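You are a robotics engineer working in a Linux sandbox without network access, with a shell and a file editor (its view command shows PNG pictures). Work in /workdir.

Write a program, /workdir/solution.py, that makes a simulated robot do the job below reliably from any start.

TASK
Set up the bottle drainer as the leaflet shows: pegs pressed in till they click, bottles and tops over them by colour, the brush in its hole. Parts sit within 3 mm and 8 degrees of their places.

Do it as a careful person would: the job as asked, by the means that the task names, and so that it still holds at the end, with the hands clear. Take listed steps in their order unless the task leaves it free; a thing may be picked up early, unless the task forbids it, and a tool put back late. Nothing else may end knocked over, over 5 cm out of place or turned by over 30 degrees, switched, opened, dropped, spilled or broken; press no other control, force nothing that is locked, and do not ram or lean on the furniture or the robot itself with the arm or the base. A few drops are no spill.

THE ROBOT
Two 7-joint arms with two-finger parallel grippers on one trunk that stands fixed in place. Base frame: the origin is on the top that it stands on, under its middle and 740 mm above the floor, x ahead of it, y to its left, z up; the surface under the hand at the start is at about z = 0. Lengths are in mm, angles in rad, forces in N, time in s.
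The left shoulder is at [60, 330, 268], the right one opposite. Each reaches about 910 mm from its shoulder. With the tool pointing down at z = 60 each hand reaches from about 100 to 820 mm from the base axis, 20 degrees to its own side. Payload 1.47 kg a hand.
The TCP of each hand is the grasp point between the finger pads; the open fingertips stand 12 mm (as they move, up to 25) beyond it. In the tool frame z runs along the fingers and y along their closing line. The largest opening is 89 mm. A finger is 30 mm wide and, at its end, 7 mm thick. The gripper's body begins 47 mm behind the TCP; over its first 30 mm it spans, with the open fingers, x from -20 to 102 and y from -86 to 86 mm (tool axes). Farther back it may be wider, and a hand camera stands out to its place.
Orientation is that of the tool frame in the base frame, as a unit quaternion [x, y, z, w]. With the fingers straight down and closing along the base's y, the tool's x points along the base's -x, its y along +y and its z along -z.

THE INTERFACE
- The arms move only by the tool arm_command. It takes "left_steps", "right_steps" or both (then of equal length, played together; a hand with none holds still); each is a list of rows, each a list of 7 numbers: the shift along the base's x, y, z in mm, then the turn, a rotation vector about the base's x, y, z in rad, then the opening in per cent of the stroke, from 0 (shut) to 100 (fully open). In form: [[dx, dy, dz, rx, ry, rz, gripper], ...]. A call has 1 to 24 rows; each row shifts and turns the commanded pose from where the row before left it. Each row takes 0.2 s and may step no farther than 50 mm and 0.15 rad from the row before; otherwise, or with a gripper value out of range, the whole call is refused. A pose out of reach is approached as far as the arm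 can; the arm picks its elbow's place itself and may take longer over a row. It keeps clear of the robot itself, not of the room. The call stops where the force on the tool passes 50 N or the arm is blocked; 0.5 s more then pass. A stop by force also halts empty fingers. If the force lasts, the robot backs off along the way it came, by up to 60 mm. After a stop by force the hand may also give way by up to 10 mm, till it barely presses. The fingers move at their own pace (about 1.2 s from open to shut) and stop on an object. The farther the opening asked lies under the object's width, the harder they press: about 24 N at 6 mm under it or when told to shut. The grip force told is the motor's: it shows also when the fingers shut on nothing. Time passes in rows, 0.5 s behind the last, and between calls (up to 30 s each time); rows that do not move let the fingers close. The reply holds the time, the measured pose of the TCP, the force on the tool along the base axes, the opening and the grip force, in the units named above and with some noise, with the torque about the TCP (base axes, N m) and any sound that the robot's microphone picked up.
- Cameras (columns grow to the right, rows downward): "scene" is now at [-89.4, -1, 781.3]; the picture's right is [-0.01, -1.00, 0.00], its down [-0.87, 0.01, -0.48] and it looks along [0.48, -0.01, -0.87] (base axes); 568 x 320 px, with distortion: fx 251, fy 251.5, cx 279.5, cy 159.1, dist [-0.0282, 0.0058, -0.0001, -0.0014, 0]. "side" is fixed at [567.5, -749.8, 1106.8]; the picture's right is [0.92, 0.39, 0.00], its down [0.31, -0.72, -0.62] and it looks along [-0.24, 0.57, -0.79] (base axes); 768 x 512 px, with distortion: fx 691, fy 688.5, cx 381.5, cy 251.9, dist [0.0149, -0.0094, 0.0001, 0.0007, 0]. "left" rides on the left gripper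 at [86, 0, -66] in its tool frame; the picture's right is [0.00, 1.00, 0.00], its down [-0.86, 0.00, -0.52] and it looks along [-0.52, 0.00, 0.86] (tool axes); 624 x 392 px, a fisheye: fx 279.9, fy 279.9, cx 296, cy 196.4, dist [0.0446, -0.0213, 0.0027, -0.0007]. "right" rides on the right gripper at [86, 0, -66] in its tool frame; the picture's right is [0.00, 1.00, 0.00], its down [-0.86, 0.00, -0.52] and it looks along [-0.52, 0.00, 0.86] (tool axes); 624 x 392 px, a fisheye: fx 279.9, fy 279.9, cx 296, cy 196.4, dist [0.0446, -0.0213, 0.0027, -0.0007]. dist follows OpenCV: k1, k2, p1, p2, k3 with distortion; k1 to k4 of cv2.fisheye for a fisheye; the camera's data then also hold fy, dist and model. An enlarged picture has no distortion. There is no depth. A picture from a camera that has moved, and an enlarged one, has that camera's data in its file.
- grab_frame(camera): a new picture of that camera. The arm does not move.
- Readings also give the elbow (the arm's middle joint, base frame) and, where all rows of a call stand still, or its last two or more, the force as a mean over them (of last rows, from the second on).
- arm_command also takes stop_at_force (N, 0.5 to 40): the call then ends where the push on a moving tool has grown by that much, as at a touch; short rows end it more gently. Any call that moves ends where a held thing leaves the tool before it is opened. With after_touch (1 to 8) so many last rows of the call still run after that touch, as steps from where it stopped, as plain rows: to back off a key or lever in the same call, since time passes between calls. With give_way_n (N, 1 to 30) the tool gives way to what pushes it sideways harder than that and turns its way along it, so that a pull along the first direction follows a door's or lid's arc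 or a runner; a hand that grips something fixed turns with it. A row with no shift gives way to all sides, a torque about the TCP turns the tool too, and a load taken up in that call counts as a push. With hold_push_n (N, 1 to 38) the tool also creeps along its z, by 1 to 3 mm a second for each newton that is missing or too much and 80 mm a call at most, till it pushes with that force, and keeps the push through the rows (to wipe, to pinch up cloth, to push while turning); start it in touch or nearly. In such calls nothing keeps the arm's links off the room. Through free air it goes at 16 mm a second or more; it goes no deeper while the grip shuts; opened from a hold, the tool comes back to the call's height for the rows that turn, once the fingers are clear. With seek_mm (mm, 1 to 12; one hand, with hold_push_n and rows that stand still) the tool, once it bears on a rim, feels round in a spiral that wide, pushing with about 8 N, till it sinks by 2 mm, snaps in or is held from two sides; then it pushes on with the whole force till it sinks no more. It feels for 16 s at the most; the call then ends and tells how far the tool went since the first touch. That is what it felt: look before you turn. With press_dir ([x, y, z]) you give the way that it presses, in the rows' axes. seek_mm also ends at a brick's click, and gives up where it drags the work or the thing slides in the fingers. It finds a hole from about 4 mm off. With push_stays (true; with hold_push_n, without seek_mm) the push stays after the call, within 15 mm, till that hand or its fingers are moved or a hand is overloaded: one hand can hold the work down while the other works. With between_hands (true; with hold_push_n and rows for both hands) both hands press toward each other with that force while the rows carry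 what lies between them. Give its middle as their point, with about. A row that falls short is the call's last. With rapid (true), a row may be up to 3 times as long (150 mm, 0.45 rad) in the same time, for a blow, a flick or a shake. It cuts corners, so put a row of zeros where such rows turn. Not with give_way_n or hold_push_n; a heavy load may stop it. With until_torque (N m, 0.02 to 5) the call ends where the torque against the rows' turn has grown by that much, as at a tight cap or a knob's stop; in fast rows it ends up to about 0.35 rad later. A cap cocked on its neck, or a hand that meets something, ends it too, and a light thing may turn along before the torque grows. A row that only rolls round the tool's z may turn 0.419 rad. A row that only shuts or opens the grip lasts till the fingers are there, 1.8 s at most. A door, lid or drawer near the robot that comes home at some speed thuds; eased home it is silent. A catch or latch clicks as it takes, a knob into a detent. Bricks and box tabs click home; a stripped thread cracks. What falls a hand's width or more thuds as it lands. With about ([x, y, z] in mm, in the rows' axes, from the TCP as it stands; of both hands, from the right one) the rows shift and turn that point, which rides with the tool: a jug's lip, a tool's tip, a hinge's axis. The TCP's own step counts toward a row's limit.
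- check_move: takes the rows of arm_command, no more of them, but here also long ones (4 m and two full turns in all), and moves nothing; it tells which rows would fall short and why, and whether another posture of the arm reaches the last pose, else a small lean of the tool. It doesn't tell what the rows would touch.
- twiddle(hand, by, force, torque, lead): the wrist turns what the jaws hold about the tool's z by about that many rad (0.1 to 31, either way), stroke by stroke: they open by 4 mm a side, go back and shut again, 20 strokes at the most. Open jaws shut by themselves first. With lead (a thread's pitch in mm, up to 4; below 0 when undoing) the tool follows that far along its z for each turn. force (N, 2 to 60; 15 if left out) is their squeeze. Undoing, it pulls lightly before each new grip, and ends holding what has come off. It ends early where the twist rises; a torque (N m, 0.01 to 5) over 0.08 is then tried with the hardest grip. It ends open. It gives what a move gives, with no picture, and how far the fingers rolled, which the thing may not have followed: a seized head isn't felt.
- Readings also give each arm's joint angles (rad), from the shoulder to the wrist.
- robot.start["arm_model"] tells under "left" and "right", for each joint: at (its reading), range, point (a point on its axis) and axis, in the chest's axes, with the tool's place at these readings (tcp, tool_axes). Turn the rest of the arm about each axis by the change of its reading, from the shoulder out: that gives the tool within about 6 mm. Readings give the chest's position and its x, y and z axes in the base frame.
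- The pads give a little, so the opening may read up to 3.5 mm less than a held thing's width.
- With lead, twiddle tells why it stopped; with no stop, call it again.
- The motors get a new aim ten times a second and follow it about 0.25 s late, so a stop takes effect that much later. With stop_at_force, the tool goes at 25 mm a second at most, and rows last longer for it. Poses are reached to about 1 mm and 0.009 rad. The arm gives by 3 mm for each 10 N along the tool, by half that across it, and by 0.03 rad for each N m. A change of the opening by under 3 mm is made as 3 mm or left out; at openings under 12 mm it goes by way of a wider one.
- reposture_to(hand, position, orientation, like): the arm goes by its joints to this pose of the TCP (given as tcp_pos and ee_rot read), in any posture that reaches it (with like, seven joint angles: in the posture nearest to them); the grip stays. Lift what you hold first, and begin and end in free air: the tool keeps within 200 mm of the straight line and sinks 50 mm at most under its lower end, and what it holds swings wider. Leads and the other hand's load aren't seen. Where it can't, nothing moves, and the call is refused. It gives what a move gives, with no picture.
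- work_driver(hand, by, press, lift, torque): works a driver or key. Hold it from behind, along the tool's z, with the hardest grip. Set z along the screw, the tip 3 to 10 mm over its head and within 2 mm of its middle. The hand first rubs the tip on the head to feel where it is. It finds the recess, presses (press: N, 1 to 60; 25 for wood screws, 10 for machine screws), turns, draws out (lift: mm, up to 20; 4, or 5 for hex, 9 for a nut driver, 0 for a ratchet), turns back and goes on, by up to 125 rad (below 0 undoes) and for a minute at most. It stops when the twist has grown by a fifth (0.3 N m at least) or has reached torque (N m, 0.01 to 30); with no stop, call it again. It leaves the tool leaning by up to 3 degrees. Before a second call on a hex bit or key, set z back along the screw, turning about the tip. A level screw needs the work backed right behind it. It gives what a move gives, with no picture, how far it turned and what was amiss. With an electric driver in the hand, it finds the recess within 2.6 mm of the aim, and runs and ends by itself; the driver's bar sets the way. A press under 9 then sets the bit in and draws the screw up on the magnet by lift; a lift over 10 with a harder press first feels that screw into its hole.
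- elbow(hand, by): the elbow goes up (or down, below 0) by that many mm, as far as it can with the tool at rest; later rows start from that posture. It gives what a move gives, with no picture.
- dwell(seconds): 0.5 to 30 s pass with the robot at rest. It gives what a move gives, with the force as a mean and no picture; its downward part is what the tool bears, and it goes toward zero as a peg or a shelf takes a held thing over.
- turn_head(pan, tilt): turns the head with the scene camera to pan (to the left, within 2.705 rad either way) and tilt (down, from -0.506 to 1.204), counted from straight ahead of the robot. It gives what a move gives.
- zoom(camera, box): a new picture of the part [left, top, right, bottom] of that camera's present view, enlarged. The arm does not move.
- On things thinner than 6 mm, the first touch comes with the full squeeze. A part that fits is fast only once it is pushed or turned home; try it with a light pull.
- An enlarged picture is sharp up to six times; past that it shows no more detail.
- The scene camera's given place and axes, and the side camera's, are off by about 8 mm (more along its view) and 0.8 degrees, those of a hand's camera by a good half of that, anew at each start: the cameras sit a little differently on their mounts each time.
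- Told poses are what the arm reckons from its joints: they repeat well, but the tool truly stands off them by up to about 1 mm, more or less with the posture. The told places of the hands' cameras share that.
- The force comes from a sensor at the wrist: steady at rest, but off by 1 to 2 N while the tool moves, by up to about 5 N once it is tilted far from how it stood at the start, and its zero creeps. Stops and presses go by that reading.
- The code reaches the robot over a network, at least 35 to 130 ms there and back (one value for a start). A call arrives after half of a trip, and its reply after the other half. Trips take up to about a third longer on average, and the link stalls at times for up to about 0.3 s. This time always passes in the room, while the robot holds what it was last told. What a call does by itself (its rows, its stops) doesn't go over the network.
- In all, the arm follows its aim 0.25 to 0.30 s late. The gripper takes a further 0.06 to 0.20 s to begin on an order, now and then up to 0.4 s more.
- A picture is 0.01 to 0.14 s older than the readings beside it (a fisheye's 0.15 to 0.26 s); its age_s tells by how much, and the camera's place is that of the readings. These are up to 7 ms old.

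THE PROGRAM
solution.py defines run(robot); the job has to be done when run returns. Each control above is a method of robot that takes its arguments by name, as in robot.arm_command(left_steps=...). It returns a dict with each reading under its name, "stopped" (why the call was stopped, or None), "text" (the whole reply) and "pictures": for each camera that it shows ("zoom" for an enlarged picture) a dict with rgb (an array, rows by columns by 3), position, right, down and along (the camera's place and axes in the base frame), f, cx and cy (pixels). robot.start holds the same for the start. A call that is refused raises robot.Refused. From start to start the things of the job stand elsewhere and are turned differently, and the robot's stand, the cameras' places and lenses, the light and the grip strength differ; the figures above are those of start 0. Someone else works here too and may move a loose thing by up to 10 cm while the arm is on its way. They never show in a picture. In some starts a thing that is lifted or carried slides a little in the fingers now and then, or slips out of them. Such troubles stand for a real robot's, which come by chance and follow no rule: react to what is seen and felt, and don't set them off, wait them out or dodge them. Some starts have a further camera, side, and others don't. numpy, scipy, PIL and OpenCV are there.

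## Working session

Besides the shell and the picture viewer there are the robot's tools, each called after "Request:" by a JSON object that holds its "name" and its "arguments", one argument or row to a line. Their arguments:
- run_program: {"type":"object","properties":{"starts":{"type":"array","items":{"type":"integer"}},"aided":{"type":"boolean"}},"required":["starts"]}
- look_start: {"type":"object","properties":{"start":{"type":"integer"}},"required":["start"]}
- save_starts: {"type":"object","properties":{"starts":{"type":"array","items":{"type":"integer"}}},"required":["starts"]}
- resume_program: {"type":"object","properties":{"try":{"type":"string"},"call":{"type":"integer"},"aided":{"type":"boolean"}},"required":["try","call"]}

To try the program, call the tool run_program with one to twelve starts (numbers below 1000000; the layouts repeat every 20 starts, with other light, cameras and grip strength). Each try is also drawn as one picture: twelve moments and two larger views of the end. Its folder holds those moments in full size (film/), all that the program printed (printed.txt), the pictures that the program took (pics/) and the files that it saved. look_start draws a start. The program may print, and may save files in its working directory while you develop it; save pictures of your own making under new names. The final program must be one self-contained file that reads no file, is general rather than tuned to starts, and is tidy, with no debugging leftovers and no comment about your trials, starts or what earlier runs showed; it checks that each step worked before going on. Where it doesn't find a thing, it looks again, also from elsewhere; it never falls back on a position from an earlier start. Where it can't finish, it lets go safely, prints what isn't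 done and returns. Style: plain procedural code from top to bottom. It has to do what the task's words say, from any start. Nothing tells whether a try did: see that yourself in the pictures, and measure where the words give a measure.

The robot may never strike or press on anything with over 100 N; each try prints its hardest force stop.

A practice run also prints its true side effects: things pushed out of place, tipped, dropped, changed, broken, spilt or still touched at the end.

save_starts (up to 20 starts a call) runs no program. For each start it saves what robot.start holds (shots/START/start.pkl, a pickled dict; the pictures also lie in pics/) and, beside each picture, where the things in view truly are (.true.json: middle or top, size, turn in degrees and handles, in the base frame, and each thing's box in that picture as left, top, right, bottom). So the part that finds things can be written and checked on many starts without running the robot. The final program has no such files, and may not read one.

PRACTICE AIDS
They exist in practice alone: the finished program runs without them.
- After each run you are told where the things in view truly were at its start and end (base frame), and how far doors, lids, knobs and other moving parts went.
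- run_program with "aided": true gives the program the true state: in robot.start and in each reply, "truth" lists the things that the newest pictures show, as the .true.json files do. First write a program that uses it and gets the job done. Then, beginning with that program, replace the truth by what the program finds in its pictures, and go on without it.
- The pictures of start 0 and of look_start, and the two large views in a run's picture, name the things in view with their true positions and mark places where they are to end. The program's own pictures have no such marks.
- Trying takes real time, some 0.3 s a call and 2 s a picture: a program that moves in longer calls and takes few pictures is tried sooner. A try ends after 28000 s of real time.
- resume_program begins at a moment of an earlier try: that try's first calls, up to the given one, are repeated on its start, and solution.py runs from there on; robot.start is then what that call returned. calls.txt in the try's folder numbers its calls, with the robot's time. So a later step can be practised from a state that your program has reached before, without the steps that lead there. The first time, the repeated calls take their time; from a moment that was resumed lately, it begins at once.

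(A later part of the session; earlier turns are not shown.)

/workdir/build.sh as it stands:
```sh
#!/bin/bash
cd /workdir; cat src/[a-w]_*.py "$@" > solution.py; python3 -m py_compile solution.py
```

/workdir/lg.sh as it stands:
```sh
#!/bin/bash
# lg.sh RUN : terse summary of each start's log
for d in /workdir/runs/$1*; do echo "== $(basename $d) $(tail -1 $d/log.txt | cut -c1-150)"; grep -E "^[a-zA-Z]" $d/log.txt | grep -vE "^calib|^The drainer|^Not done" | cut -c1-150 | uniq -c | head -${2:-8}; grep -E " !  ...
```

Request:
{"name": "run_program", "arguments": {
  "starts": [163,164,165,166,167,168,169,170,171,172,173,174]
}}

```text
start 163: the program ran to its end; ended at 1461 s after 908 calls; force stops 1, the hardest at 50 N; side effects: none; picture: runs/045_start163/film.png
truly, at the start (base frame, mm): drainer base middle [288.0, 90.0, 14.0], turned -94.0 degrees; pink baby bottle middle [357.0, -258.0, 57.0], turned -84.0 degrees; pink bottle top middle [436.0, -162.0, 30.0], turned -84.0 degrees; green baby bottle middle [445.0, -249.0, 57.0], turned -84.0 degrees; green bottle top middle [261.0, -180.0, 30.0], turned -84.0 degrees; blue baby bottle middle [101.0, -231.0, 53.0], turned 35.0 degrees; blue bottle top middle [348.0, -171.0, 30.0], turned -84.0 degrees; teat brush middle [435.0, 380.0, 79.0], turned -90.0 degrees; long peg middle [350.0, 435.0, 54.0], turned -90.0 degrees; long peg middle [350.0, 380.0, 54.0], turned -90.0 degrees; long peg middle [350.0, 325.0, 54.0], turned -90.0 degrees; short peg middle [308.0, 431.0, 11.0], turned -110.0 degrees; short peg middle [223.0, 363.0, 11.0], turned -42.0 degrees; short peg middle [260.0, 325.0, 24.0], turned -90.0 degrees; grey tray middle [340.0, 380.0, 13.0], turned -90.0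 degrees; drainer leaflet middle [615.0, 85.0, 133.0], turned -90.0 degrees
truly, at the end (base frame, mm): drainer base middle [283.0, 94.0, 14.0], turned -94.0 degrees; pink baby bottle middle [325.0, 202.0, 80.0], turned -84.0 degrees; pink bottle top middle [250.0, 206.0, 53.0], turned -40.0 degrees; green baby bottle middle [322.0, 121.0, 80.0], turned -83.0 degrees; green bottle top middle [246.0, 127.0, 53.0], turned 21.0 degrees; blue baby bottle middle [316.0, 42.0, 80.0], turned -99.0 degrees; blue bottle top middle [241.0, 47.0, 53.0], turned 21.0 degrees; teat brush middle [275.0, -26.0, 82.0], turned -91.0 degrees; long peg middle [321.0, 121.0, 64.0], turned -90.0 degrees; long peg middle [316.0, 42.0, 63.0], turned -90.0 degrees; long peg middle [326.0, 201.0, 63.0], turned -90.0 degrees; short peg middle [245.0, 126.0, 33.0], turned -138.0 degrees; short peg middle [240.0, 46.0, 33.0], turned -106.0 degrees; short peg middle [250.0, 206.0, 33.0], turned -90.0 degrees; glass brush middle [350.0, -685.0, 99.0], turned -90.0 degrees; steel beaker middle [265.0, -685.0, 57.0], turned -90.0 degrees

start 164: the program ran to its end; ended at 1202 s after 832 calls; force stops 0; side effects: none; picture: runs/045_start164/film.png
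truly, at the start (base frame, mm): drainer base middle [279.0, 21.0, 14.0], turned -112.0 degrees; pink baby bottle middle [290.0, -304.0, 57.0], turned -90.0 degrees; pink bottle top middle [378.0, -216.0, 30.0], turned -90.0 degrees; green baby bottle middle [378.0, -304.0, 57.0], turned -90.0 degrees; green bottle top middle [184.0, -206.0, 30.0], turned 178.0 degrees; blue baby bottle middle [175.0, -296.0, 57.0], turned 111.0 degrees; blue bottle top middle [290.0, -216.0, 30.0], turned -90.0 degrees; teat brush middle [387.0, 338.0, 79.0], turned -87.0 degrees; long peg middle [300.0, 389.0, 54.0], turned -87.0 degrees; long peg middle [302.0, 334.0, 54.0], turned -87.0 degrees; long peg middle [305.0, 279.0, 54.0], turned -87.0 degrees; short peg middle [249.0, 354.0, 11.0], turned 102.0 degrees; short peg middle [212.0, 330.0, 24.0], turned -87.0 degrees; short peg middle [215.0, 275.0, 24.0], turned -87.0 degrees; grey tray middle [292.0, 333.0, 13.0], turned -87.0 degrees; drainer leaflet middle [560.0, 72.0, 133.0], turned -92.0 degrees
truly, at the end (base frame, mm): drainer base middle [272.0, 25.0, 14.0], turned -111.0 degrees; pink baby bottle middle [345.0, 115.0, 80.0], turned -91.0 degrees; pink bottle top middle [273.0, 143.0, 53.0], turned 90.0 degrees; green baby bottle middle [316.0, 40.0, 80.0], turned -30.0 degrees; green bottle top middle [244.0, 68.0, 53.0], turned -92.0 degrees; blue baby bottle middle [287.0, -34.0, 80.0], turned 125.0 degrees; blue bottle top middle [216.0, -7.0, 53.0], turned 15.0 degrees; teat brush middle [229.0, -86.0, 82.0], turned -87.0 degrees; long peg middle [317.0, 40.0, 64.0], turned 153.0 degrees; long peg middle [288.0, -34.0, 63.0], turned -116.0 degrees; long peg middle [345.0, 115.0, 63.0], turned -87.0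 degrees; short peg middle [217.0, -7.0, 34.0], turned -164.0 degrees; short peg middle [246.0, 68.0, 34.0], turned -85.0 degrees; short peg middle [274.0, 142.0, 34.0], turned -118.0 degrees; glass brush middle [300.0, -735.0, 99.0], turned -90.0 degrees; yellow tea towel middle [238.0, -537.0, 28.0], its own corners [[235.0, -580.0, 1.0], [206.0, -658.0, 1.0], [288.0, -542.0, 1.0], [284.0, -402.0, 1.0]], 19% lying open

start 165: the program ran to its end; ended at 1156 s after 818 calls; force stops 1, the hardest at 50 N; side effects: none; picture: runs/045_start165/film.png
truly, at the start (base frame, mm): drainer base middle [278.0, 177.0, 14.0], turned -13.0 degrees; pink baby bottle middle [291.0, -194.0, 57.0], turned -94.0 degrees; pink bottle top middle [385.0, -112.0, 30.0], turned -94.0 degrees; green baby bottle middle [379.0, -200.0, 57.0], turned -94.0 degrees; green bottle top middle [219.0, -87.0, 30.0], turned 139.0 degrees; blue baby bottle middle [32.0, -196.0, 53.0], turned -178.0 degrees; blue bottle top middle [297.0, -106.0, 30.0], turned -94.0 degrees; teat brush middle [383.0, 426.0, 79.0], turned -87.0 degrees; long peg middle [295.0, 476.0, 54.0], turned -87.0 degrees; long peg middle [298.0, 421.0, 54.0], turned -87.0 degrees; long peg middle [301.0, 366.0, 54.0], turned -87.0 degrees; short peg middle [170.0, 482.0, 11.0], turned 169.0 degrees; short peg middle [208.0, 416.0, 24.0], turned -87.0 degrees; short peg middle [211.0, 361.0, 24.0], turned -87.0 degrees; drainer leaflet middle [562.0, 147.0, 133.0], turned -89.0 degrees; grey tray middle [288.0, 420.0, 13.0], turned -87.0 degrees
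truly, at the end (base frame, mm): drainer base middle [273.0, 180.0, 14.0], turned -13.0 degrees; pink baby bottle middle [175.0, 240.0, 80.0], turned -169.0 degrees; pink bottle top middle [158.0, 165.0, 53.0], turned -4.0 degrees; green baby bottle middle [252.0, 222.0, 80.0], turned 10.0 degrees; green bottle top middle [236.0, 147.0, 53.0], turned 124.0 degrees; blue baby bottle middle [332.0, 203.0, 80.0], turned -74.0 degrees; blue bottle top middle [313.0, 128.0, 53.0], turned -94.0 degrees; teat brush middle [390.0, 153.0, 82.0], turned -133.0 degrees; long peg middle [175.0, 240.0, 63.0], turned 169.0 degrees; long peg middle [330.0, 204.0, 63.0], turned -88.0 degrees; long peg middle [252.0, 222.0, 64.0], turned -86.0 degrees; short peg middle [313.0, 130.0, 33.0], turned -107.0 degrees; short peg middle [157.0, 166.0, 34.0], turned -162.0 degrees; short peg middle [235.0, 148.0, 33.0], turned -148.0 degrees; glass brush middle [300.0, -635.0, 99.0], turned -90.0 degrees; steel beaker middle [215.0, -635.0, 57.0], turned -90.0 degrees

start 166: the program ran to its end; ended at 1243 s after 851 calls; force stops 0; side effects: none; picture: runs/045_start166/film.png
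truly, at the start (base frame, mm): drainer base middle [280.0, -67.0, 14.0], turned 6.0 degrees; pink baby bottle middle [356.0, -347.0, 57.0], turned -89.0 degrees; pink bottle top middle [443.0, -258.0, 30.0], turned -89.0 degrees; green baby bottle middle [444.0, -346.0, 57.0], turned -89.0 degrees; green bottle top middle [267.0, -260.0, 30.0], turned -89.0 degrees; blue baby bottle middle [177.0, -359.0, 53.0], turned 113.0 degrees; blue bottle top middle [355.0, -259.0, 30.0], turned -89.0 degrees; teat brush middle [444.0, 285.0, 79.0], turned -88.0 degrees; long peg middle [356.0, 336.0, 54.0], turned -88.0 degrees; long peg middle [359.0, 281.0, 54.0], turned -88.0 degrees; long peg middle [361.0, 226.0, 54.0], turned -88.0 degrees; short peg middle [328.0, 319.0, 11.0], turned -72.0 degrees; short peg middle [289.0, 267.0, 11.0], turned 45.0 degrees; short peg middle [271.0, 223.0, 24.0], turned -88.0 degrees; drainer leaflet middle [615.0, -15.0, 133.0], turned -90.0 degrees; grey tray middle [349.0, 281.0, 13.0], turned -88.0 degrees
truly, at the end (base frame, mm): drainer base middle [278.0, -64.0, 14.0], turned 5.0 degrees; pink baby bottle middle [165.0, -38.0, 80.0], turned -89.0 degrees; pink bottle top middle [171.0, -114.0, 53.0], turned 1.0 degrees; green baby bottle middle [244.0, -31.0, 80.0], turned -89.0 degrees; green bottle top middle [252.0, -107.0, 53.0], turned -164.0 degrees; blue baby bottle middle [323.0, -24.0, 80.0], turned 113.0 degrees; blue bottle top middle [332.0, -100.0, 53.0], turned -149.0 degrees; teat brush middle [397.0, -52.0, 82.0], turned -28.0 degrees; long peg middle [245.0, -31.0, 63.0], turned -28.0 degrees; long peg middle [324.0, -23.0, 63.0], turned -88.0 degrees; long peg middle [165.0, -38.0, 63.0], turned -89.0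 degrees; short peg middle [252.0, -106.0, 33.0], turned 0.0 degrees; short peg middle [331.0, -99.0, 33.0], turned -42.0 degrees; short peg middle [172.0, -114.0, 34.0], turned -88.0 degrees; yellow tea towel middle [288.0, -587.0, 28.0], its own corners [[285.0, -630.0, 1.0], [256.0, -708.0, 1.0], [338.0, -592.0, 1.0], [334.0, -452.0, 1.0]], 19% lying open; orange t-shirt middle [158.0, 714.0, 32.0], its own corners (two of the hem, then the upper outer ends) [[71.0, 706.0, 2.0], [144.0, 719.0, 1.0], [204.0, 616.0, 1.0], [100.0, 790.0, 1.0]], the middle of its top edge [246.0, 691.0, 2.0], 21% lying open

start 167: the program ran to its end; ended at 1758 s after 1097 calls; force stops 0; side effects: none; picture: runs/045_start167/film.png
truly, at the start (base frame, mm): drainer base middle [331.0, 120.0, 14.0], turned -17.0 degrees; pink baby bottle middle [351.0, -245.0, 57.0], turned -91.0 degrees; pink bottle top middle [440.0, -159.0, 30.0], turned -91.0 degrees; green baby bottle middle [439.0, -247.0, 57.0], turned -91.0 degrees; green bottle top middle [245.0, -177.0, 30.0], turned -119.0 degrees; blue baby bottle middle [157.0, -194.0, 53.0], turned -172.0 degrees; blue bottle top middle [353.0, -157.0, 30.0], turned -91.0 degrees; teat brush middle [438.0, 375.0, 79.0], turned -92.0 degrees; long peg middle [355.0, 433.0, 54.0], turned -92.0 degrees; long peg middle [353.0, 378.0, 54.0], turned -92.0 degrees; long peg middle [351.0, 323.0, 54.0], turned -92.0 degrees; short peg middle [225.0, 405.0, 11.0], turned 28.0 degrees; short peg middle [225.0, 349.0, 11.0], turned 52.0 degrees; short peg middle [261.0, 326.0, 24.0], turned -92.0 degrees; grey tray middle [343.0, 379.0, 13.0], turned -92.0 degrees; cream tray middle [352.0, -201.0, 6.0], turned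 -91.0 degrees
truly, at the end (base frame, mm): drainer base middle [328.0, 122.0, 14.0], turned -17.0 degrees; pink baby bottle middle [233.0, 189.0, 80.0], turned -92.0 degrees; pink bottle top middle [211.0, 118.0, 53.0], turned -90.0 degrees; green baby bottle middle [309.0, 165.0, 80.0], turned 174.0 degrees; green bottle top middle [288.0, 92.0, 53.0], turned 137.0 degrees; blue baby bottle middle [386.0, 141.0, 80.0], turned -53.0 degrees; blue bottle top middle [363.0, 69.0, 53.0], turned 150.0 degrees; teat brush middle [442.0, 87.0, 82.0], turned -92.0 degrees; long peg middle [310.0, 166.0, 63.0], turned -167.0 degrees; long peg middle [386.0, 142.0, 63.0], turned -92.0 degrees; long peg middle [233.0, 190.0, 63.0], turned -91.0 degrees; short peg middle [287.0, 93.0, 33.0], turned -133.0 degrees; short peg middle [363.0, 69.0, 33.0], turned -104.0 degrees; short peg middle [211.0, 117.0, 33.0], turned -137.0 degrees; glass brush middle [350.0, -685.0, 99.0], turned -90.0 degrees; steel beaker middle [265.0, -685.0, 57.0], turned -90.0 degrees

start 168: the program ran to its end; ended at 1419 s after 935 calls; force stops 0; side effects: none; picture: runs/045_start168/film.png
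truly, at the start (base frame, mm): drainer base middle [330.0, 81.0, 14.0], turned 82.0 degrees; pink baby bottle middle [358.0, -277.0, 57.0], turned -88.0 degrees; pink bottle top middle [443.0, -186.0, 30.0], turned -88.0 degrees; green baby bottle middle [446.0, -273.0, 57.0], turned -88.0 degrees; green bottle top middle [153.0, -179.0, 26.0], turned -134.0 degrees; blue baby bottle middle [254.0, -274.0, 57.0], turned 18.0 degrees; blue bottle top middle [355.0, -189.0, 30.0], turned -88.0 degrees; teat brush middle [436.0, 385.0, 79.0], turned -86.0 degrees; long peg middle [347.0, 434.0, 54.0], turned -86.0 degrees; long peg middle [351.0, 379.0, 54.0], turned -86.0 degrees; long peg middle [355.0, 324.0, 54.0], turned -86.0 degrees; short peg middle [257.0, 449.0, 11.0], turned 177.0 degrees; short peg middle [219.0, 356.0, 11.0], turned -103.0 degrees; short peg middle [265.0, 318.0, 24.0], turned -86.0 degrees; drainer leaflet middle [615.0, 85.0, 133.0], turned -90.0 degrees; cream tray middle [357.0, -233.0, 6.0], turned -88.0 degrees
truly, at the end (base frame, mm): drainer base middle [327.0, 83.0, 14.0], turned 82.0 degrees; pink baby bottle middle [276.0, -20.0, 80.0], turned -89.0 degrees; pink bottle top middle [352.0, -31.0, 53.0], turned -89.0 degrees; green baby bottle middle [287.0, 58.0, 80.0], turned 18.0 degrees; green bottle top middle [363.0, 48.0, 53.0], turned 151.0 degrees; blue baby bottle middle [298.0, 138.0, 80.0], turned 121.0 degrees; blue bottle top middle [375.0, 127.0, 53.0], turned -148.0 degrees; teat brush middle [344.0, 202.0, 82.0], turned -26.0 degrees; long peg middle [287.0, 59.0, 63.0], turned 170.0 degrees; long peg middle [299.0, 138.0, 63.0], turned -86.0 degrees; long peg middle [276.0, -20.0, 63.0], turned -86.0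 degrees; short peg middle [363.0, 48.0, 33.0], turned 77.0 degrees; short peg middle [374.0, 127.0, 33.0], turned 61.0 degrees; short peg middle [351.0, -31.0, 33.0], turned -176.0 degrees; glass brush middle [350.0, -685.0, 99.0], turned -90.0 degrees; steel beaker middle [265.0, -685.0, 57.0], turned -90.0 degrees

start 169: the program ran to its end; ended at 1443 s after 965 calls; force stops 0; side effects: none; picture: runs/045_start169/film.png
truly, at the start (base frame, mm): drainer base middle [262.0, 77.0, 14.0], turned 15.0 degrees; pink baby bottle middle [303.0, -286.0, 57.0], turned -87.0 degrees; pink bottle top middle [387.0, -194.0, 30.0], turned -87.0 degrees; green baby bottle middle [391.0, -282.0, 57.0], turned -87.0 degrees; green bottle top middle [116.0, -246.0, 26.0], turned 12.0 degrees; blue baby bottle middle [195.0, -315.0, 57.0], turned -111.0 degrees; blue bottle top middle [299.0, -198.0, 30.0], turned -87.0 degrees; teat brush middle [389.0, 352.0, 79.0], turned -82.0 degrees; long peg middle [297.0, 395.0, 54.0], turned -82.0 degrees; long peg middle [305.0, 340.0, 54.0], turned -82.0 degrees; long peg middle [312.0, 286.0, 54.0], turned -82.0 degrees; short peg middle [186.0, 412.0, 11.0], turned -171.0 degrees; short peg middle [237.0, 354.0, 11.0], turned -135.0 degrees; short peg middle [223.0, 274.0, 24.0], turned -82.0 degrees; drainer leaflet middle [560.0, 24.0, 133.0], turned -90.0 degrees; grey tray middle [295.0, 339.0, 13.0], turned -82.0 degrees
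truly, at the end (base frame, mm): drainer base middle [259.0, 81.0, 14.0], turned 14.0 degrees; pink baby bottle middle [143.0, 88.0, 80.0], turned -87.0 degrees; pink bottle top middle [162.0, 15.0, 53.0], turned -42.0 degrees; green baby bottle middle [220.0, 108.0, 80.0], turned -148.0 degrees; green bottle top middle [240.0, 35.0, 53.0], turned -93.0 degrees; blue baby bottle middle [299.0, 129.0, 80.0], turned -112.0 degrees; blue bottle top middle [317.0, 55.0, 53.0], turned -148.0 degrees; teat brush middle [377.0, 110.0, 82.0], turned -9.0 degrees; long peg middle [221.0, 109.0, 63.0], turned 177.0 degrees; long peg middle [298.0, 128.0, 64.0], turned -80.0 degrees; long peg middle [143.0, 89.0, 63.0], turned -85.0 degrees; short peg middle [317.0, 54.0, 33.0], turned -91.0 degrees; short peg middle [239.0, 35.0, 33.0], turned 0.0 degrees; short peg middle [162.0, 16.0, 34.0], turned -83.0 degrees; glass brush middle [300.0, -735.0, 99.0], turned -90.0 degrees; yellow tea towel middle [238.0, -537.0, 28.0], its own corners [[235.0, -580.0, 1.0], [206.0, -658.0, 1.0], [288.0, -542.0, 1.0], [284.0, -402.0, 1.0]], 19% lying open

start 170: the program ran to its end; ended at 1461 s after 982 calls; force stops 0; side effects: none; picture: runs/045_start170/film.png
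truly, at the start (base frame, mm): drainer base middle [300.0, 149.0, 14.0], turned -33.0 degrees; pink baby bottle middle [353.0, -195.0, 57.0], turned -90.0 degrees; pink bottle top middle [440.0, -106.0, 30.0], turned -90.0 degrees; green baby bottle middle [441.0, -194.0, 57.0], turned -90.0 degrees; green bottle top middle [136.0, -173.0, 26.0], turned 120.0 degrees; blue baby bottle middle [235.0, -214.0, 57.0], turned -95.0 degrees; blue bottle top middle [352.0, -107.0, 30.0], turned -90.0 degrees; teat brush middle [449.0, 448.0, 79.0], turned -87.0 degrees; long peg middle [362.0, 499.0, 54.0], turned -87.0 degrees; long peg middle [364.0, 444.0, 54.0], turned -87.0 degrees; long peg middle [367.0, 389.0, 54.0], turned -87.0 degrees; short peg middle [244.0, 520.0, 11.0], turned -22.0 degrees; short peg middle [256.0, 415.0, 11.0], turned -45.0 degrees; short peg middle [277.0, 384.0, 24.0], turned -87.0 degrees; grey tray middle [354.0, 443.0, 13.0], turned -87.0 degrees; drainer leaflet middle [615.0, 135.0, 133.0], turned -90.0 degrees
truly, at the end (base frame, mm): drainer base middle [296.0, 152.0, 14.0], turned -33.0 degrees; pink baby bottle middle [223.0, 242.0, 80.0], turned -86.0 degrees; pink bottle top middle [182.0, 177.0, 53.0], turned 5.0 degrees; green baby bottle middle [290.0, 198.0, 80.0], turned -90.0 degrees; green bottle top middle [248.0, 134.0, 53.0], turned -90.0 degrees; blue baby bottle middle [356.0, 156.0, 80.0], turned 159.0 degrees; blue bottle top middle [316.0, 91.0, 53.0], turned -90.0 degrees; teat brush middle [396.0, 88.0, 82.0], turned -132.0 degrees; long peg middle [223.0, 242.0, 63.0], turned -174.0 degrees; long peg middle [358.0, 156.0, 63.0], turned -163.0 degrees; long peg middle [290.0, 199.0, 63.0], turned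 -90.0 degrees; short peg middle [316.0, 92.0, 33.0], turned -90.0 degrees; short peg middle [249.0, 135.0, 33.0], turned -31.0 degrees; short peg middle [182.0, 178.0, 33.0], turned -165.0 degrees; glass brush middle [350.0, -635.0, 99.0], turned -90.0 degrees; steel beaker middle [265.0, -635.0, 57.0], turned -90.0 degrees

start 171: the program ran to its end; ended at 1302 s after 888 calls; force stops 0; side effects: none; picture: runs/045_start171/film.png
truly, at the start (base frame, mm): drainer base middle [296.0, 108.0, 14.0], turned -18.0 degrees; pink baby bottle middle [321.0, -213.0, 57.0], turned -92.0 degrees; pink bottle top middle [412.0, -128.0, 30.0], turned -92.0 degrees; green baby bottle middle [409.0, -216.0, 57.0], turned -92.0 degrees; green bottle top middle [223.0, -105.0, 30.0], turned 7.0 degrees; blue baby bottle middle [226.0, -243.0, 57.0], turned 101.0 degrees; blue bottle top middle [325.0, -125.0, 30.0], turned -92.0 degrees; teat brush middle [437.0, 425.0, 79.0], turned -89.0 degrees; long peg middle [351.0, 478.0, 54.0], turned -89.0 degrees; long peg middle [352.0, 423.0, 54.0], turned -89.0 degrees; long peg middle [354.0, 368.0, 54.0], turned -89.0 degrees; short peg middle [244.0, 458.0, 11.0], turned -25.0 degrees; short peg middle [222.0, 410.0, 11.0], turned -34.0 degrees; short peg middle [264.0, 366.0, 24.0], turned -89.0 degrees; cream tray middle [323.0, -169.0, 6.0], turned -92.0 degrees; drainer leaflet middle [607.0, 126.0, 133.0], turned -89.0 degrees
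truly, at the end (base frame, mm): drainer base middle [295.0, 111.0, 14.0], turned -19.0 degrees; pink baby bottle middle [202.0, 180.0, 80.0], turned -93.0 degrees; pink bottle top middle [179.0, 108.0, 53.0], turned 114.0 degrees; green baby bottle middle [278.0, 154.0, 80.0], turned 176.0 degrees; green bottle top middle [254.0, 83.0, 53.0], turned -38.0 degrees; blue baby bottle middle [354.0, 130.0, 80.0], turned 26.0 degrees; blue bottle top middle [329.0, 57.0, 53.0], turned 178.0 degrees; teat brush middle [408.0, 73.0, 82.0], turned -134.0 degrees; long peg middle [202.0, 180.0, 63.0], turned 166.0 degrees; long peg middle [353.0, 129.0, 64.0], turned -90.0 degrees; long peg middle [278.0, 155.0, 63.0], turned -89.0 degrees; short peg middle [253.0, 83.0, 33.0], turned -60.0 degrees; short peg middle [329.0, 57.0, 33.0], turned 67.0 degrees; short peg middle [178.0, 108.0, 33.0], turned -133.0 degrees; glass brush middle [350.0, -635.0, 99.0], turned -90.0 degrees; steel beaker middle [265.0, -635.0, 57.0], turned -90.0 degrees

start 172: the program ran to its end; ended at 1382 s after 943 calls; force stops 0; side effects: none; picture: runs/045_start172/film.png
truly, at the start (base frame, mm): drainer base middle [302.0, 8.0, 14.0], turned 158.0 degrees; pink baby bottle middle [345.0, -357.0, 57.0], turned -90.0 degrees; pink bottle top middle [433.0, -269.0, 30.0], turned -90.0 degrees; green baby bottle middle [433.0, -357.0, 57.0], turned -90.0 degrees; green bottle top middle [269.0, -244.0, 30.0], turned -175.0 degrees; blue baby bottle middle [181.0, -386.0, 53.0], turned -122.0 degrees; blue bottle top middle [345.0, -269.0, 30.0], turned -90.0 degrees; teat brush middle [441.0, 300.0, 79.0], turned -85.0 degrees; long peg middle [351.0, 347.0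, 54.0], turned -85.0 degrees; long peg middle [356.0, 292.0, 54.0], turned -85.0 degrees; long peg middle [361.0, 238.0, 54.0], turned -85.0 degrees; short peg middle [256.0, 306.0, 11.0], turned -18.0 degrees; short peg middle [303.0, 268.0, 11.0], turned -56.0 degrees; short peg middle [271.0, 230.0, 24.0], turned -85.0 degrees; grey tray middle [346.0, 292.0, 13.0], turned -85.0 degrees; drainer leaflet middle [615.0, -15.0, 133.0], turned -90.0 degrees
truly, at the end (base frame, mm): drainer base middle [301.0, 10.0, 14.0], turned 159.0 degrees; pink baby bottle middle [389.0, -64.0, 80.0], turned -90.0 degrees; pink bottle top middle [418.0, 8.0, 53.0], turned 16.0 degrees; green baby bottle middle [314.0, -35.0, 80.0], turned -105.0 degrees; green bottle top middle [344.0, 36.0, 53.0], turned -121.0 degrees; blue baby bottle middle [242.0, -6.0, 80.0], turned -122.0 degrees; blue bottle top middle [269.0, 66.0, 53.0], turned -48.0 degrees; teat brush middle [189.0, 54.0, 82.0], turned -40.0 degrees; long peg middle [316.0, -34.0, 63.0], turned -44.0 degrees; long peg middle [241.0, -5.0, 63.0], turned -84.0 degrees; long peg middle [390.0, -64.0, 63.0], turned -85.0 degrees; short peg middle [269.0, 66.0, 34.0], turned 75.0 degrees; short peg middle [343.0, 36.0, 33.0], turned 107.0 degrees; short peg middle [418.0, 7.0, 33.0], turned -98.0 degrees; yellow tea towel middle [288.0, -587.0, 28.0], its own corners [[285.0, -630.0, 1.0], [256.0, -708.0, 1.0], [338.0, -592.0, 1.0], [334.0, -452.0, 1.0]], 19% lying open; orange t-shirt middle [158.0, 714.0, 32.0], its own corners (two of the hem, then the upper outer ends) [[71.0, 706.0, 2.0], [144.0, 719.0, 1.0], [204.0, 616.0, 1.0], [100.0, 790.0, 1.0]], the middle of its top edge [246.0, 691.0, 2.0], 21% lying open

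start 173: the program ran to its end; ended at 1545 s after 1024 calls; force stops 0; side effects: none; picture: runs/045_start173/film.png
truly, at the start (base frame, mm): drainer base middle [315.0, -228.0, 14.0], turned -23.0 degrees; pink baby bottle middle [340.0, -554.0, 57.0], turned -90.0 degrees; pink bottle top middle [428.0, -466.0, 30.0], turned -90.0 degrees; green baby bottle middle [428.0, -554.0, 57.0], turned -90.0 degrees; green bottle top middle [227.0, -462.0, 30.0], turned -172.0 degrees; blue baby bottle middle [53.0, -523.0, 53.0], turned 32.0 degrees; blue bottle top middle [340.0, -466.0, 30.0], turned -90.0 degrees; teat brush middle [435.0, 80.0, 79.0], turned -90.0 degrees; long peg middle [350.0, 135.0, 54.0], turned -90.0 degrees; long peg middle [350.0, 80.0, 54.0], turned -90.0 degrees; long peg middle [350.0, 25.0, 54.0], turned -90.0 degrees; short peg middle [235.0, 160.0, 11.0], turned -18.0 degrees; short peg middle [220.0, 78.0, 11.0], turned -131.0 degrees; short peg middle [260.0, 25.0, 24.0], turned -90.0 degrees; drainer leaflet middle [611.0, -152.0, 133.0], turned -90.0 degrees; cream tray middle [340.0, -510.0, 6.0], turned -90.0 degrees
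truly, at the end (base frame, mm): drainer base middle [313.0, -227.0, 14.0], turned -23.0 degrees; pink baby bottle middle [226.0, -151.0, 80.0], turned -90.0 degrees; pink bottle top middle [197.0, -221.0, 53.0], turned 15.0 degrees; green baby bottle middle [300.0, -182.0, 80.0], turned -91.0 degrees; green bottle top middle [270.0, -253.0, 53.0], turned 158.0 degrees; blue baby bottle middle [372.0, -214.0, 80.0], turned -118.0 degrees; blue bottle top middle [344.0, -284.0, 53.0], turned -135.0 degrees; teat brush middle [423.0, -274.0, 82.0], turned -122.0 degrees; long peg middle [300.0, -182.0, 63.0], turned -44.0 degrees; long peg middle [374.0, -214.0, 63.0], turned -90.0 degrees; long peg middle [226.0, -151.0, 63.0], turned -89.0 degrees; short peg middle [344.0, -284.0, 33.0], turned -16.0 degrees; short peg middle [270.0, -252.0, 33.0], turned -121.0 degrees; short peg middle [197.0, -221.0, 33.0], turned -104.0 degrees; orange t-shirt middle [159.0, 514.0, 32.0], its own corners (two of the hem, then the upper outer ends) [[71.0, 506.0, 2.0], [144.0, 519.0, 1.0], [204.0, 416.0, 1.0], [100.0, 590.0, 1.0]], the middle of its top edge [246.0, 491.0, 2.0], 21% lying open; cream tray middle [340.0, -510.0, 6.0], turned -90.0 degrees

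start 174: the program ran to its end; ended at 1651 s after 1082 calls; force stops 0; side effects: none; picture: runs/045_start174/film.png
truly, at the start (base frame, mm): drainer base middle [328.0, 88.0, 14.0], turned -25.0 degrees; pink baby bottle middle [334.0, -251.0, 57.0], turned -92.0 degrees; pink bottle top middle [426.0, -167.0, 30.0], turned -92.0 degrees; green baby bottle middle [422.0, -255.0, 57.0], turned -92.0 degrees; green bottle top middle [250.0, -160.0, 30.0], turned -92.0 degrees; blue baby bottle middle [125.0, -226.0, 53.0], turned -40.0 degrees; blue bottle top middle [338.0, -163.0, 30.0], turned -92.0 degrees; teat brush middle [435.0, 380.0, 79.0], turned -90.0 degrees; long peg middle [350.0, 435.0, 54.0], turned -90.0 degrees; long peg middle [350.0, 380.0, 54.0], turned -90.0 degrees; long peg middle [350.0, 325.0, 54.0], turned -90.0 degrees; short peg middle [283.0, 443.0, 11.0], turned -37.0 degrees; short peg middle [223.0, 370.0, 11.0], turned -34.0 degrees; short peg middle [260.0, 325.0, 24.0], turned -90.0 degrees; cream tray middle [336.0, -207.0, 6.0], turned -92.0 degrees; drainer leaflet middle [615.0, 85.0, 133.0], turned -90.0 degrees
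truly, at the end (base frame, mm): drainer base middle [325.0, 91.0, 14.0], turned -26.0 degrees; pink baby bottle middle [241.0, 171.0, 80.0], turned -91.0 degrees; pink bottle top middle [209.0, 102.0, 53.0], turned -17.0 degrees; green baby bottle middle [312.0, 136.0, 80.0], turned 177.0 degrees; green bottle top middle [280.0, 67.0, 53.0], turned 150.0 degrees; blue baby bottle middle [387.0, 101.0, 80.0], turned -142.0 degrees; blue bottle top middle [353.0, 33.0, 53.0], turned -2.0 degrees; teat brush middle [432.0, 40.0, 82.0], turned -150.0 degrees; long peg middle [313.0, 137.0, 63.0], turned -180.0 degrees; long peg middle [385.0, 102.0, 63.0], turned -91.0 degrees; long peg middle [241.0, 171.0, 63.0], turned -90.0 degrees; short peg middle [280.0, 68.0, 33.0], turned -89.0 degrees; short peg middle [352.0, 33.0, 33.0], turned -120.0 degrees; short peg middle [208.0, 102.0, 34.0], turned -135.0 degrees; glass brush middle [350.0, -685.0, 99.0], turned -90.0 degrees; steel beaker middle [265.0, -685.0, 57.0], turned -90.0 degrees
```

```bash
cd /workdir; ./lg.sh 045; for d in runs/045_*; do echo -n "$(basename $d) replans: "; grep -cE " take .*-> False" $d/log.txt; done | tr '\n' ' '; ./build.sh; md5sum solution.py
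```

```text
== 045_start163 The drainer is set up.
  569 #347   ! snap stopped in row 1 (left hand): the force on the tool passed its limit at 50 N (the readings [245.5 125.2  77. ] [0.1 0.6 0.8]
== 045_start164 The drainer is set up.
== 045_start165 The drainer is set up.
  590 #394   ! snap stopped in row 1 (left hand): the force on the tool passed its limit at 50 N (the readings [313.6 130.2  77. ] [-1.   0.1  2.4]
== 045_start166 The drainer is set up.
      1 short peg in hole 6: the right hand does not get over that place
== 045_start167 The drainer is set up.
      3 short peg in hole 4: the fingers met something on their way to the short peg
      1 short peg in hole 6: the short peg cannot be carried there
      3 While clearing up: the short peg cannot be carried there
== 045_start168 The drainer is set up.
== 045_start169 The drainer is set up.
== 045_start170 The drainer is set up.
== 045_start171 The drainer is set up.
      1 short peg in hole 6: the fingers did not shut on the short peg
== 045_start172 The drainer is set up.
      1 green top: the fingers met something on their way to the top
== 045_start173 The drainer is set up.
== 045_start174 The drainer is set up.
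045_start163 replans: 0 045_start164 replans: 0 045_start165 replans: 1 045_start166 replans: 1 045_start167 replans: 0 045_start168 replans: 0 045_start169 replans: 1 045_start170 replans: 1 045_start171 replans: 1 045_start172 replans: 1 045_start173 replans: 0 045_start174 replans: 0 d30dd2974c4319b4bf0b7df727ff5aa4  solution.py
```

```bash
cd /workdir && echo == 167; awk '/fill \(2\)/{f=1} /fill \(5\)/{exit} f' runs/045_start167/log.txt | grep -E "PLAN|shut|grip |push_|^short|^While|fill|lower|RAISED|REFUSED|verdict|FOREARM| ! |descend.*False" | cut -c1-250 | head -70
```

```text
== 167
  366 #206 fill (2) -> True
  366 #206 PLAN pe short peg m[261.3 326.1  24. ] a[ -0.  -0. 100.] s1.00 left cost 0.8 w24 pick ([261.3 326.1  46.7],yaw-30/t0) place ([213.5 115.   55.7],yaw-60/t0) 
  386 #217 descend (left,[261.5 325.9  46.7],yaw-30/t0) -> False
  386 #217 grip (left,pe short peg m[261.5 325.9  24.1] a[ -0.   0. 100.] s1.00,[261.5 325.9  46.7],yaw-30/t0, short peg m[ 0.   0.  22.7] a[   0.    0. -100.] s0.00) RAISED the fingers met something on their way to the short peg
  386 #217 take (pe short peg m[261.3 326.1  24. ] a[ -0.  -0. 100.] s1.00,{}) RAISED the fingers met something on their way to the short peg
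short peg in hole 4: the fingers met something on their way to the short peg
  401 #226 PLAN pe short peg m[261.6 326.1  24. ] a[ -0.  -0. 100.] s1.00 left cost 0.8 w24 pick ([261.6 326.1  46.7],yaw-45/t-0) place ([213.5 115.   55.7],yaw-60/t0) 
  432 #238 descend (left,[261.1 326.   46.7],yaw-45/t-0) -> False
  432 #238 grip (left,pe short peg m[261.1 326.   24. ] a[ -0.  -0. 100.] s1.00,[261.1 326.   46.7],yaw-45/t-0, short peg m[ 0.   0.  22.7] a[   0.    0. -100.] s0.00) RAISED the fingers met something on their way to the short peg
  432 #238 take (pe short peg m[261.6 326.1  24. ] a[ -0.  -0. 100.] s1.00,{}) RAISED the fingers met something on their way to the short peg
short peg in hole 4: the fingers met something on their way to the short peg
  446 #247 push_plan (pe short peg m[225.6 404.7  11. ] a[-88. -47.  -0.] s0.88) -> ([15.9  4.3  0. ],left,[204.8 389.5  38.6],yaw105/t-0,[204.8 389.5 170.3],[ 0.6 -1.3 -0.8  2.8 -0.6  1.7  2.2])
  472 #255 shut 0.0
  482 #260   ! None stopped in row 6 (left hand): the force on the tool changed by as much as was asked; the c [212.7 391.5  39. ] [ 0.7  0.6 -0.7]
  488 #263 push_out (pe short peg m[225.6 404.7  11. ] a[-88. -47.  -0.] s0.88) -> True
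  497 #269 PLAN pe short peg m[262.3 326.2  24. ] a[ -0.  -0. 100.] s1.00 left cost 0.8 w24 pick ([262.3 326.2  46.7],yaw-15/t0) place ([213.5 115.   55.7],yaw-60/t0) 
  532 #285 descend (left,[262.2 326.   46.7],yaw-15/t0) -> False
  532 #285 grip (left,pe short peg m[262.2 326.   24. ] a[ -0.  -0. 100.] s1.00,[262.2 326.   46.7],yaw-15/t0, short peg m[ 0.   0.  22.7] a[   0.    0. -100.] s0.00) RAISED the fingers met something on their way to the short peg
  532 #285 take (pe short peg m[262.3 326.2  24. ] a[ -0.  -0. 100.] s1.00,{}) RAISED the fingers met something on their way to the short peg
short peg in hole 4: the fingers met something on their way to the short peg
  547 #294 PLAN pe short peg m[262.4 326.3  24. ] a[ -0.   0. 100.] s1.00 left cost 0.8 w24 pick ([262.8 326.2  49.6],yaw-15/t-14) place ([213.7 114.6  58.6],yaw-60/t-14) 
  579 #307 shut 13.6
  579 #307 grip (left,pe short peg m[262.1 326.2  24.1] a[ -0.   0. 100.] s1.00,[262.5 326.1  49.7],yaw-15/t-14, short peg m[ 6.   0.  24.9] a[-25.   0. -97.] s0.00) -> None
  615 #341   ! snap None [212.  114.5  58.4] [-0.2  0.2 10.5]
  618 #343 lower (left,pe short peg m[211.9 114.6  33. ] a[  0.   0. 100.] s0.00,True) -> 0.8
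  624 #347 fill (3) -> True
  624 #347 PLAN pe short peg m[230.1 403.8  11.2] a[-88. -48.  -2.] s0.91 left cost 3.8 w23 pick ([239.1 408.8  34.2],yaw-151/t39) place ([397.  426.4  33.7],yaw28/t40) station pe short peg m[406.5 431.4  10.9] a[88. 47.  0.] s0.91
  684 #364 shut 13.6
  684 #364 grip (left,pe short peg m[229.8 404.1  11.1] a[-87. -49.  -1.] s0.90,[238.7 409.2  34.1],yaw-151/t39, short peg m[-6.5  0.  24.4] a[76.  0. 64.] s0.00) -> None
  687 #367 verdict left hand would fall short: row 17 (row 17: the arm would meet the robot's body; short by 95.0 mm and 0.0 rad; another posture of the arm reaches the last pose)
  687 #368 verdict left hand would fall short: row 1, 2 (row 1: the arm would meet the robot's body; short by 87.0 mm and 1.693 rad; another posture of the arm reaches the last pose)
  705 #379   ! None stopped in row 5 (left hand): the force on the tool changed by as much as was asked; the c [396.2 426.4  33.9] [-1.4  0.   1.4]
  708 #380 lower (left,pe short peg m[406.5 431.4  10.9] a[88. 47.  0.] s0.91) -> 0.2
  714 #384 PLAN pe short peg m[406.4 431.6  11.2] a[88. 47.  0.] s1.00 left cost 1.5 w23 pick ([419.2 438.5  34.2],yaw28/t-38) place ([276.7  71.2  54.9],yaw60/t52) 
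  741 #400 shut 13.6
  741 #400 grip (left,pe short peg m[407.3 431.8  10.9] a[88. 48.  0.] s0.90,[420.  438.7  33.9],yaw29/t-38, short peg m[ 2.6  0.  27.1] a[ 79.  -0. -61.] s0.00) -> None
  783 #436 lower (left,pe short peg m[287.6  92.1  33. ] a[  0.   0. 100.] s0.00,True) -> 6.9
  807 #447 shut 0.0
  829 #469   ! snap None [287.8  92.5  77. ] [-0.6  0.3 15.2]
  835 #474 fill (4) -> True
  835 #474 PLAN pe short peg m[224.4 350.4  11. ] a[-62. -79.   1.] s0.83 right cost 14.1 w19 pick ([229.2 356.5  33.6],yaw-128/t-19) place ([403.9 329.   33.6],yaw-92/t-20) station pe short peg m[403.6 321.6  10.9] a[  -4. -100.    0.] s0.83
  871 #490 shut 13.6
  871 #490 grip (right,pe short peg m[224.2 350.4  11. ] a[-61. -79.   1.] s0.91,[228.9 356.6  33.6],yaw-127/t-19, short peg m[14.8 -0.  18.7] a[ 94.  -0. -34.] s0.00) -> None
  874 #493 verdict right hand would fall short: row 3, 4, 5, 6, 7, 8, 9, 10, 11, 12, 13, 14, 15, 16, 17 (row 3: the arm would meet the other arm; short by 6.0 mm and 0.192 rad; another posture of the arm reaches the last pose)
  874 #494 verdict right hand would fall short: row 1, 2 (row 1: joint 7 at its end (1 is at the shoulder); short by 16.0 mm and 0.052 rad; another posture of the arm reaches the last pose)
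  876 #496 REFUSED reposture_to was refused: it found no way there; nothing moved
  876 #496 reposture (right,[403.9 329.  269.6],yaw-92/t-20,[1.  0.8 0.  0.9 0.2 1.2 2.6]) RAISED reposture_to was refused: it found no way there; nothing moved
  876 #496 travel RAISED reposture_to was refused: it found no way there; nothing moved
short peg in hole 6: the short peg cannot be carried there
While clearing up: the short peg cannot be carried there
While clearing up: the short peg cannot be carried there
While clearing up: the short peg cannot be carried there
  900 #514   ! None stopped in row 7 (right hand): the force on the tool changed by as much as was asked; the  [409.1 324.9  32.8] [-0.4  0.1  0.5]
  903 #515 lower (right,pe short peg m[401.6 321.2  10.9] a[-88. -47.   0.] s0.91) -> -0.3
  908 #519 PLAN pe short peg m[401.6 321.2  10.6] a[-88. -47.   0.] s1.00 left cost 1.4 w23 pick ([387.8 313.9  33.5],yaw28/t40) place ([352.9  49.2  55.3],yaw-120/t-50) 
  946 #538 shut 13.6
  946 #538 grip (left,pe short peg m[402.2 320.4  11. ] a[-88. -47.   1.] s0.90,[388.4 313.   34. ],yaw28/t40, short peg m[-2.7 -0.  27.6] a[-76.   0. -64.] s0.00) -> None
  983 #570 lower (left,pe short peg m[363.3  68.5  33. ] a[  0.   0. 100.] s0.00,True) -> 6.9
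  996 #578 shut 0.0
 1016 #598   ! snap None [363.8  67.3  76.9] [ 1.6 -0.1 18. ]
```

```bash
cd /workdir && echo == 171; awk '/fill \(4\)/{f=1} /fill \(5\)/{exit} f' runs/045_start171/log.txt | grep -E "PLAN|shut|grip |push_|^short|^While|fill|RAISED|REFUSED|verdict|FOREARM| ! |descend.*False|tray" | cut -c1-250 | head -20; echo == 172;  awk '/fill \(9\)/{f=1} /fill \(10\)/{exit} f' runs/045_start172/log.txt | grep -E "PLAN|shut|grip |push_|^green|^While|fill|RAISED|REFUSED|verdict|FOREARM| ! |descend.*False|trueup" | cut -c1-250 | head -20
```

```text
== 171
  560 #369 fill (4) -> True
  560 #369 PLAN pe short peg m[221.9 411.5  10.9] a[58. 82. -0.] s0.85 left cost 2.5 w23 pick ([231.2 424.6  33.9],yaw55/t-38) place ([318.9  36.7  54.9],yaw60/t52) 
  593 #388 shut 0.0
  595 #389 grip (left,pe short peg m[222.4 411.5  11. ] a[57. 82. -0.] s0.88,[231.6 424.7  33.9],yaw55/t-38, short peg m[ 1.4  0.  28. ] a[ 79.  -0. -61.] s0.00) RAISED the fingers did not shut on the short peg
  595 #389 take (pe short peg m[221.9 411.5  10.9] a[58. 82. -0.] s0.85,{}) RAISED the fingers did not shut on the short peg
short peg in hole 6: the fingers did not shut on the short peg
        tray m[342.9 424.1   0. ] a[   2. -100.    0.] s0.98
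  608 #398 PLAN pe short peg m[251.7 389.2  14.7] a[21. 97. 11.] s0.83 left cost 1.4 w23 pick ([254.6 402.4  39.2],yaw78/t-32) place ([318.9  36.7  54.9],yaw60/t52) 
  626 #404 PLAN pe short peg m[250.9 388.7  11.3] a[19. 98.  1.] s0.84 left cost 2.0 w23 pick ([254.  404.2  34.5],yaw79/t-37) place ([318.9  36.7  54.9],yaw60/t52) 
  648 #416 shut 14.1
  648 #416 grip (left,pe short peg m[250.8 388.4  11. ] a[19. 98.  2.] s0.85,[253.8 403.9  34.1],yaw79/t-37, short peg m[ 1.4  0.  28. ] a[ 79.  -0. -61.] s0.00) -> None
  703 #462 shut 0.0
  724 #484   ! snap None [330.9  56.   77.3] [-0.6 -0.1 14.8]
== 172
 1077 #727 fill (9) -> True
 1077 #727 PLAN gr top m[ 268.2 -244.3   26. ] a[  0.   0. 100.] s0.90 right cost 1.4 w54 pick ([ 268.2 -244.3   31.9],yaw15/t-14) place ([343.3  36.7  58.5],yaw90/t-14) 
 1094 #738   ! None stopped in row 8 (right hand): the force on the tool changed by as much as was asked; the  [ 268.7 -244.7   36.8] [ 0.2 -0.3  0.3]
 1098 #739 descend (right,[ 268.6 -244.3   32.2],yaw15/t-14) -> False
 1098 #739 grip (right,gr top m[ 268.6 -244.3   26.3] a[ -0.   0. 100.] s0.91,[ 268.6 -244.3   32.2],yaw15/t-14, top m[1.5 0.  5.7] a[-25.   0. -97.] s0.00) RAISED the fingers met something on their way to the top
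 1098 #739 take (gr top m[ 268.2 -244.3   26. ] a[  0.   0. 100.] s0.90,{}) RAISED the fingers met something on their way to the top
green top: the fingers met something on their way to the top
 1111 #748 PLAN gr top m[ 270.  -244.3   29.7] a[  0.   0. 100.] s0.87 right cost 1.4 w54 pick ([ 269.9 -244.3   35.6],yaw30/t-14) place ([343.3  36.7  58.5],yaw90/t-14) 
 1135 #759   ! None stopped in row 9 (right hand): the force on the tool changed by as much as was asked; the  [ 270.2 -243.7   37.3] [ 0.  -0.6  0.1]
 1141 #761 shut 43.2
 1141 #761 grip (right,gr top m[ 269.9 -243.5   29.6] a[  0.   0. 100.] s0.92,[ 269.9 -243.5   35.4],yaw30/t-14, top m[1.5 0.  5.7] a[-25.   0. -97.] s0.00) -> None
 1161 #777   ! None stopped in row 5 (right hand): the force on the tool changed by as much as was asked; the  [342.6  38.   61.2] [ 0.  -0.4  0. ]
     trueup gr top m[342.5  38.5  52.5] a[ -0.  -0. 100.] s0.93 off [-0.3  1.  -0.1] 
 1171 #785 shut 42.8
 1171 #785 grip (right,gr top m[342.5  38.5  52.5] a[ -0.  -0. 100.] s0.93,[342.4  38.5  58.4],yaw90/t-14, top m[1.5 0.  5.7] a[-25.   0. -97.] s0.00) -> None
 1180 #795   ! None stopped in row 6 (right hand): the force on the tool changed by as much as was asked; the  [343.   37.9  58.2] [-0.1 -0.5  0.2]
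     trueup gr top m[342.7  37.   52.6] a[  0.  -0. 100.] s0.93 off [-0.  -0.5 -0. ] 
```

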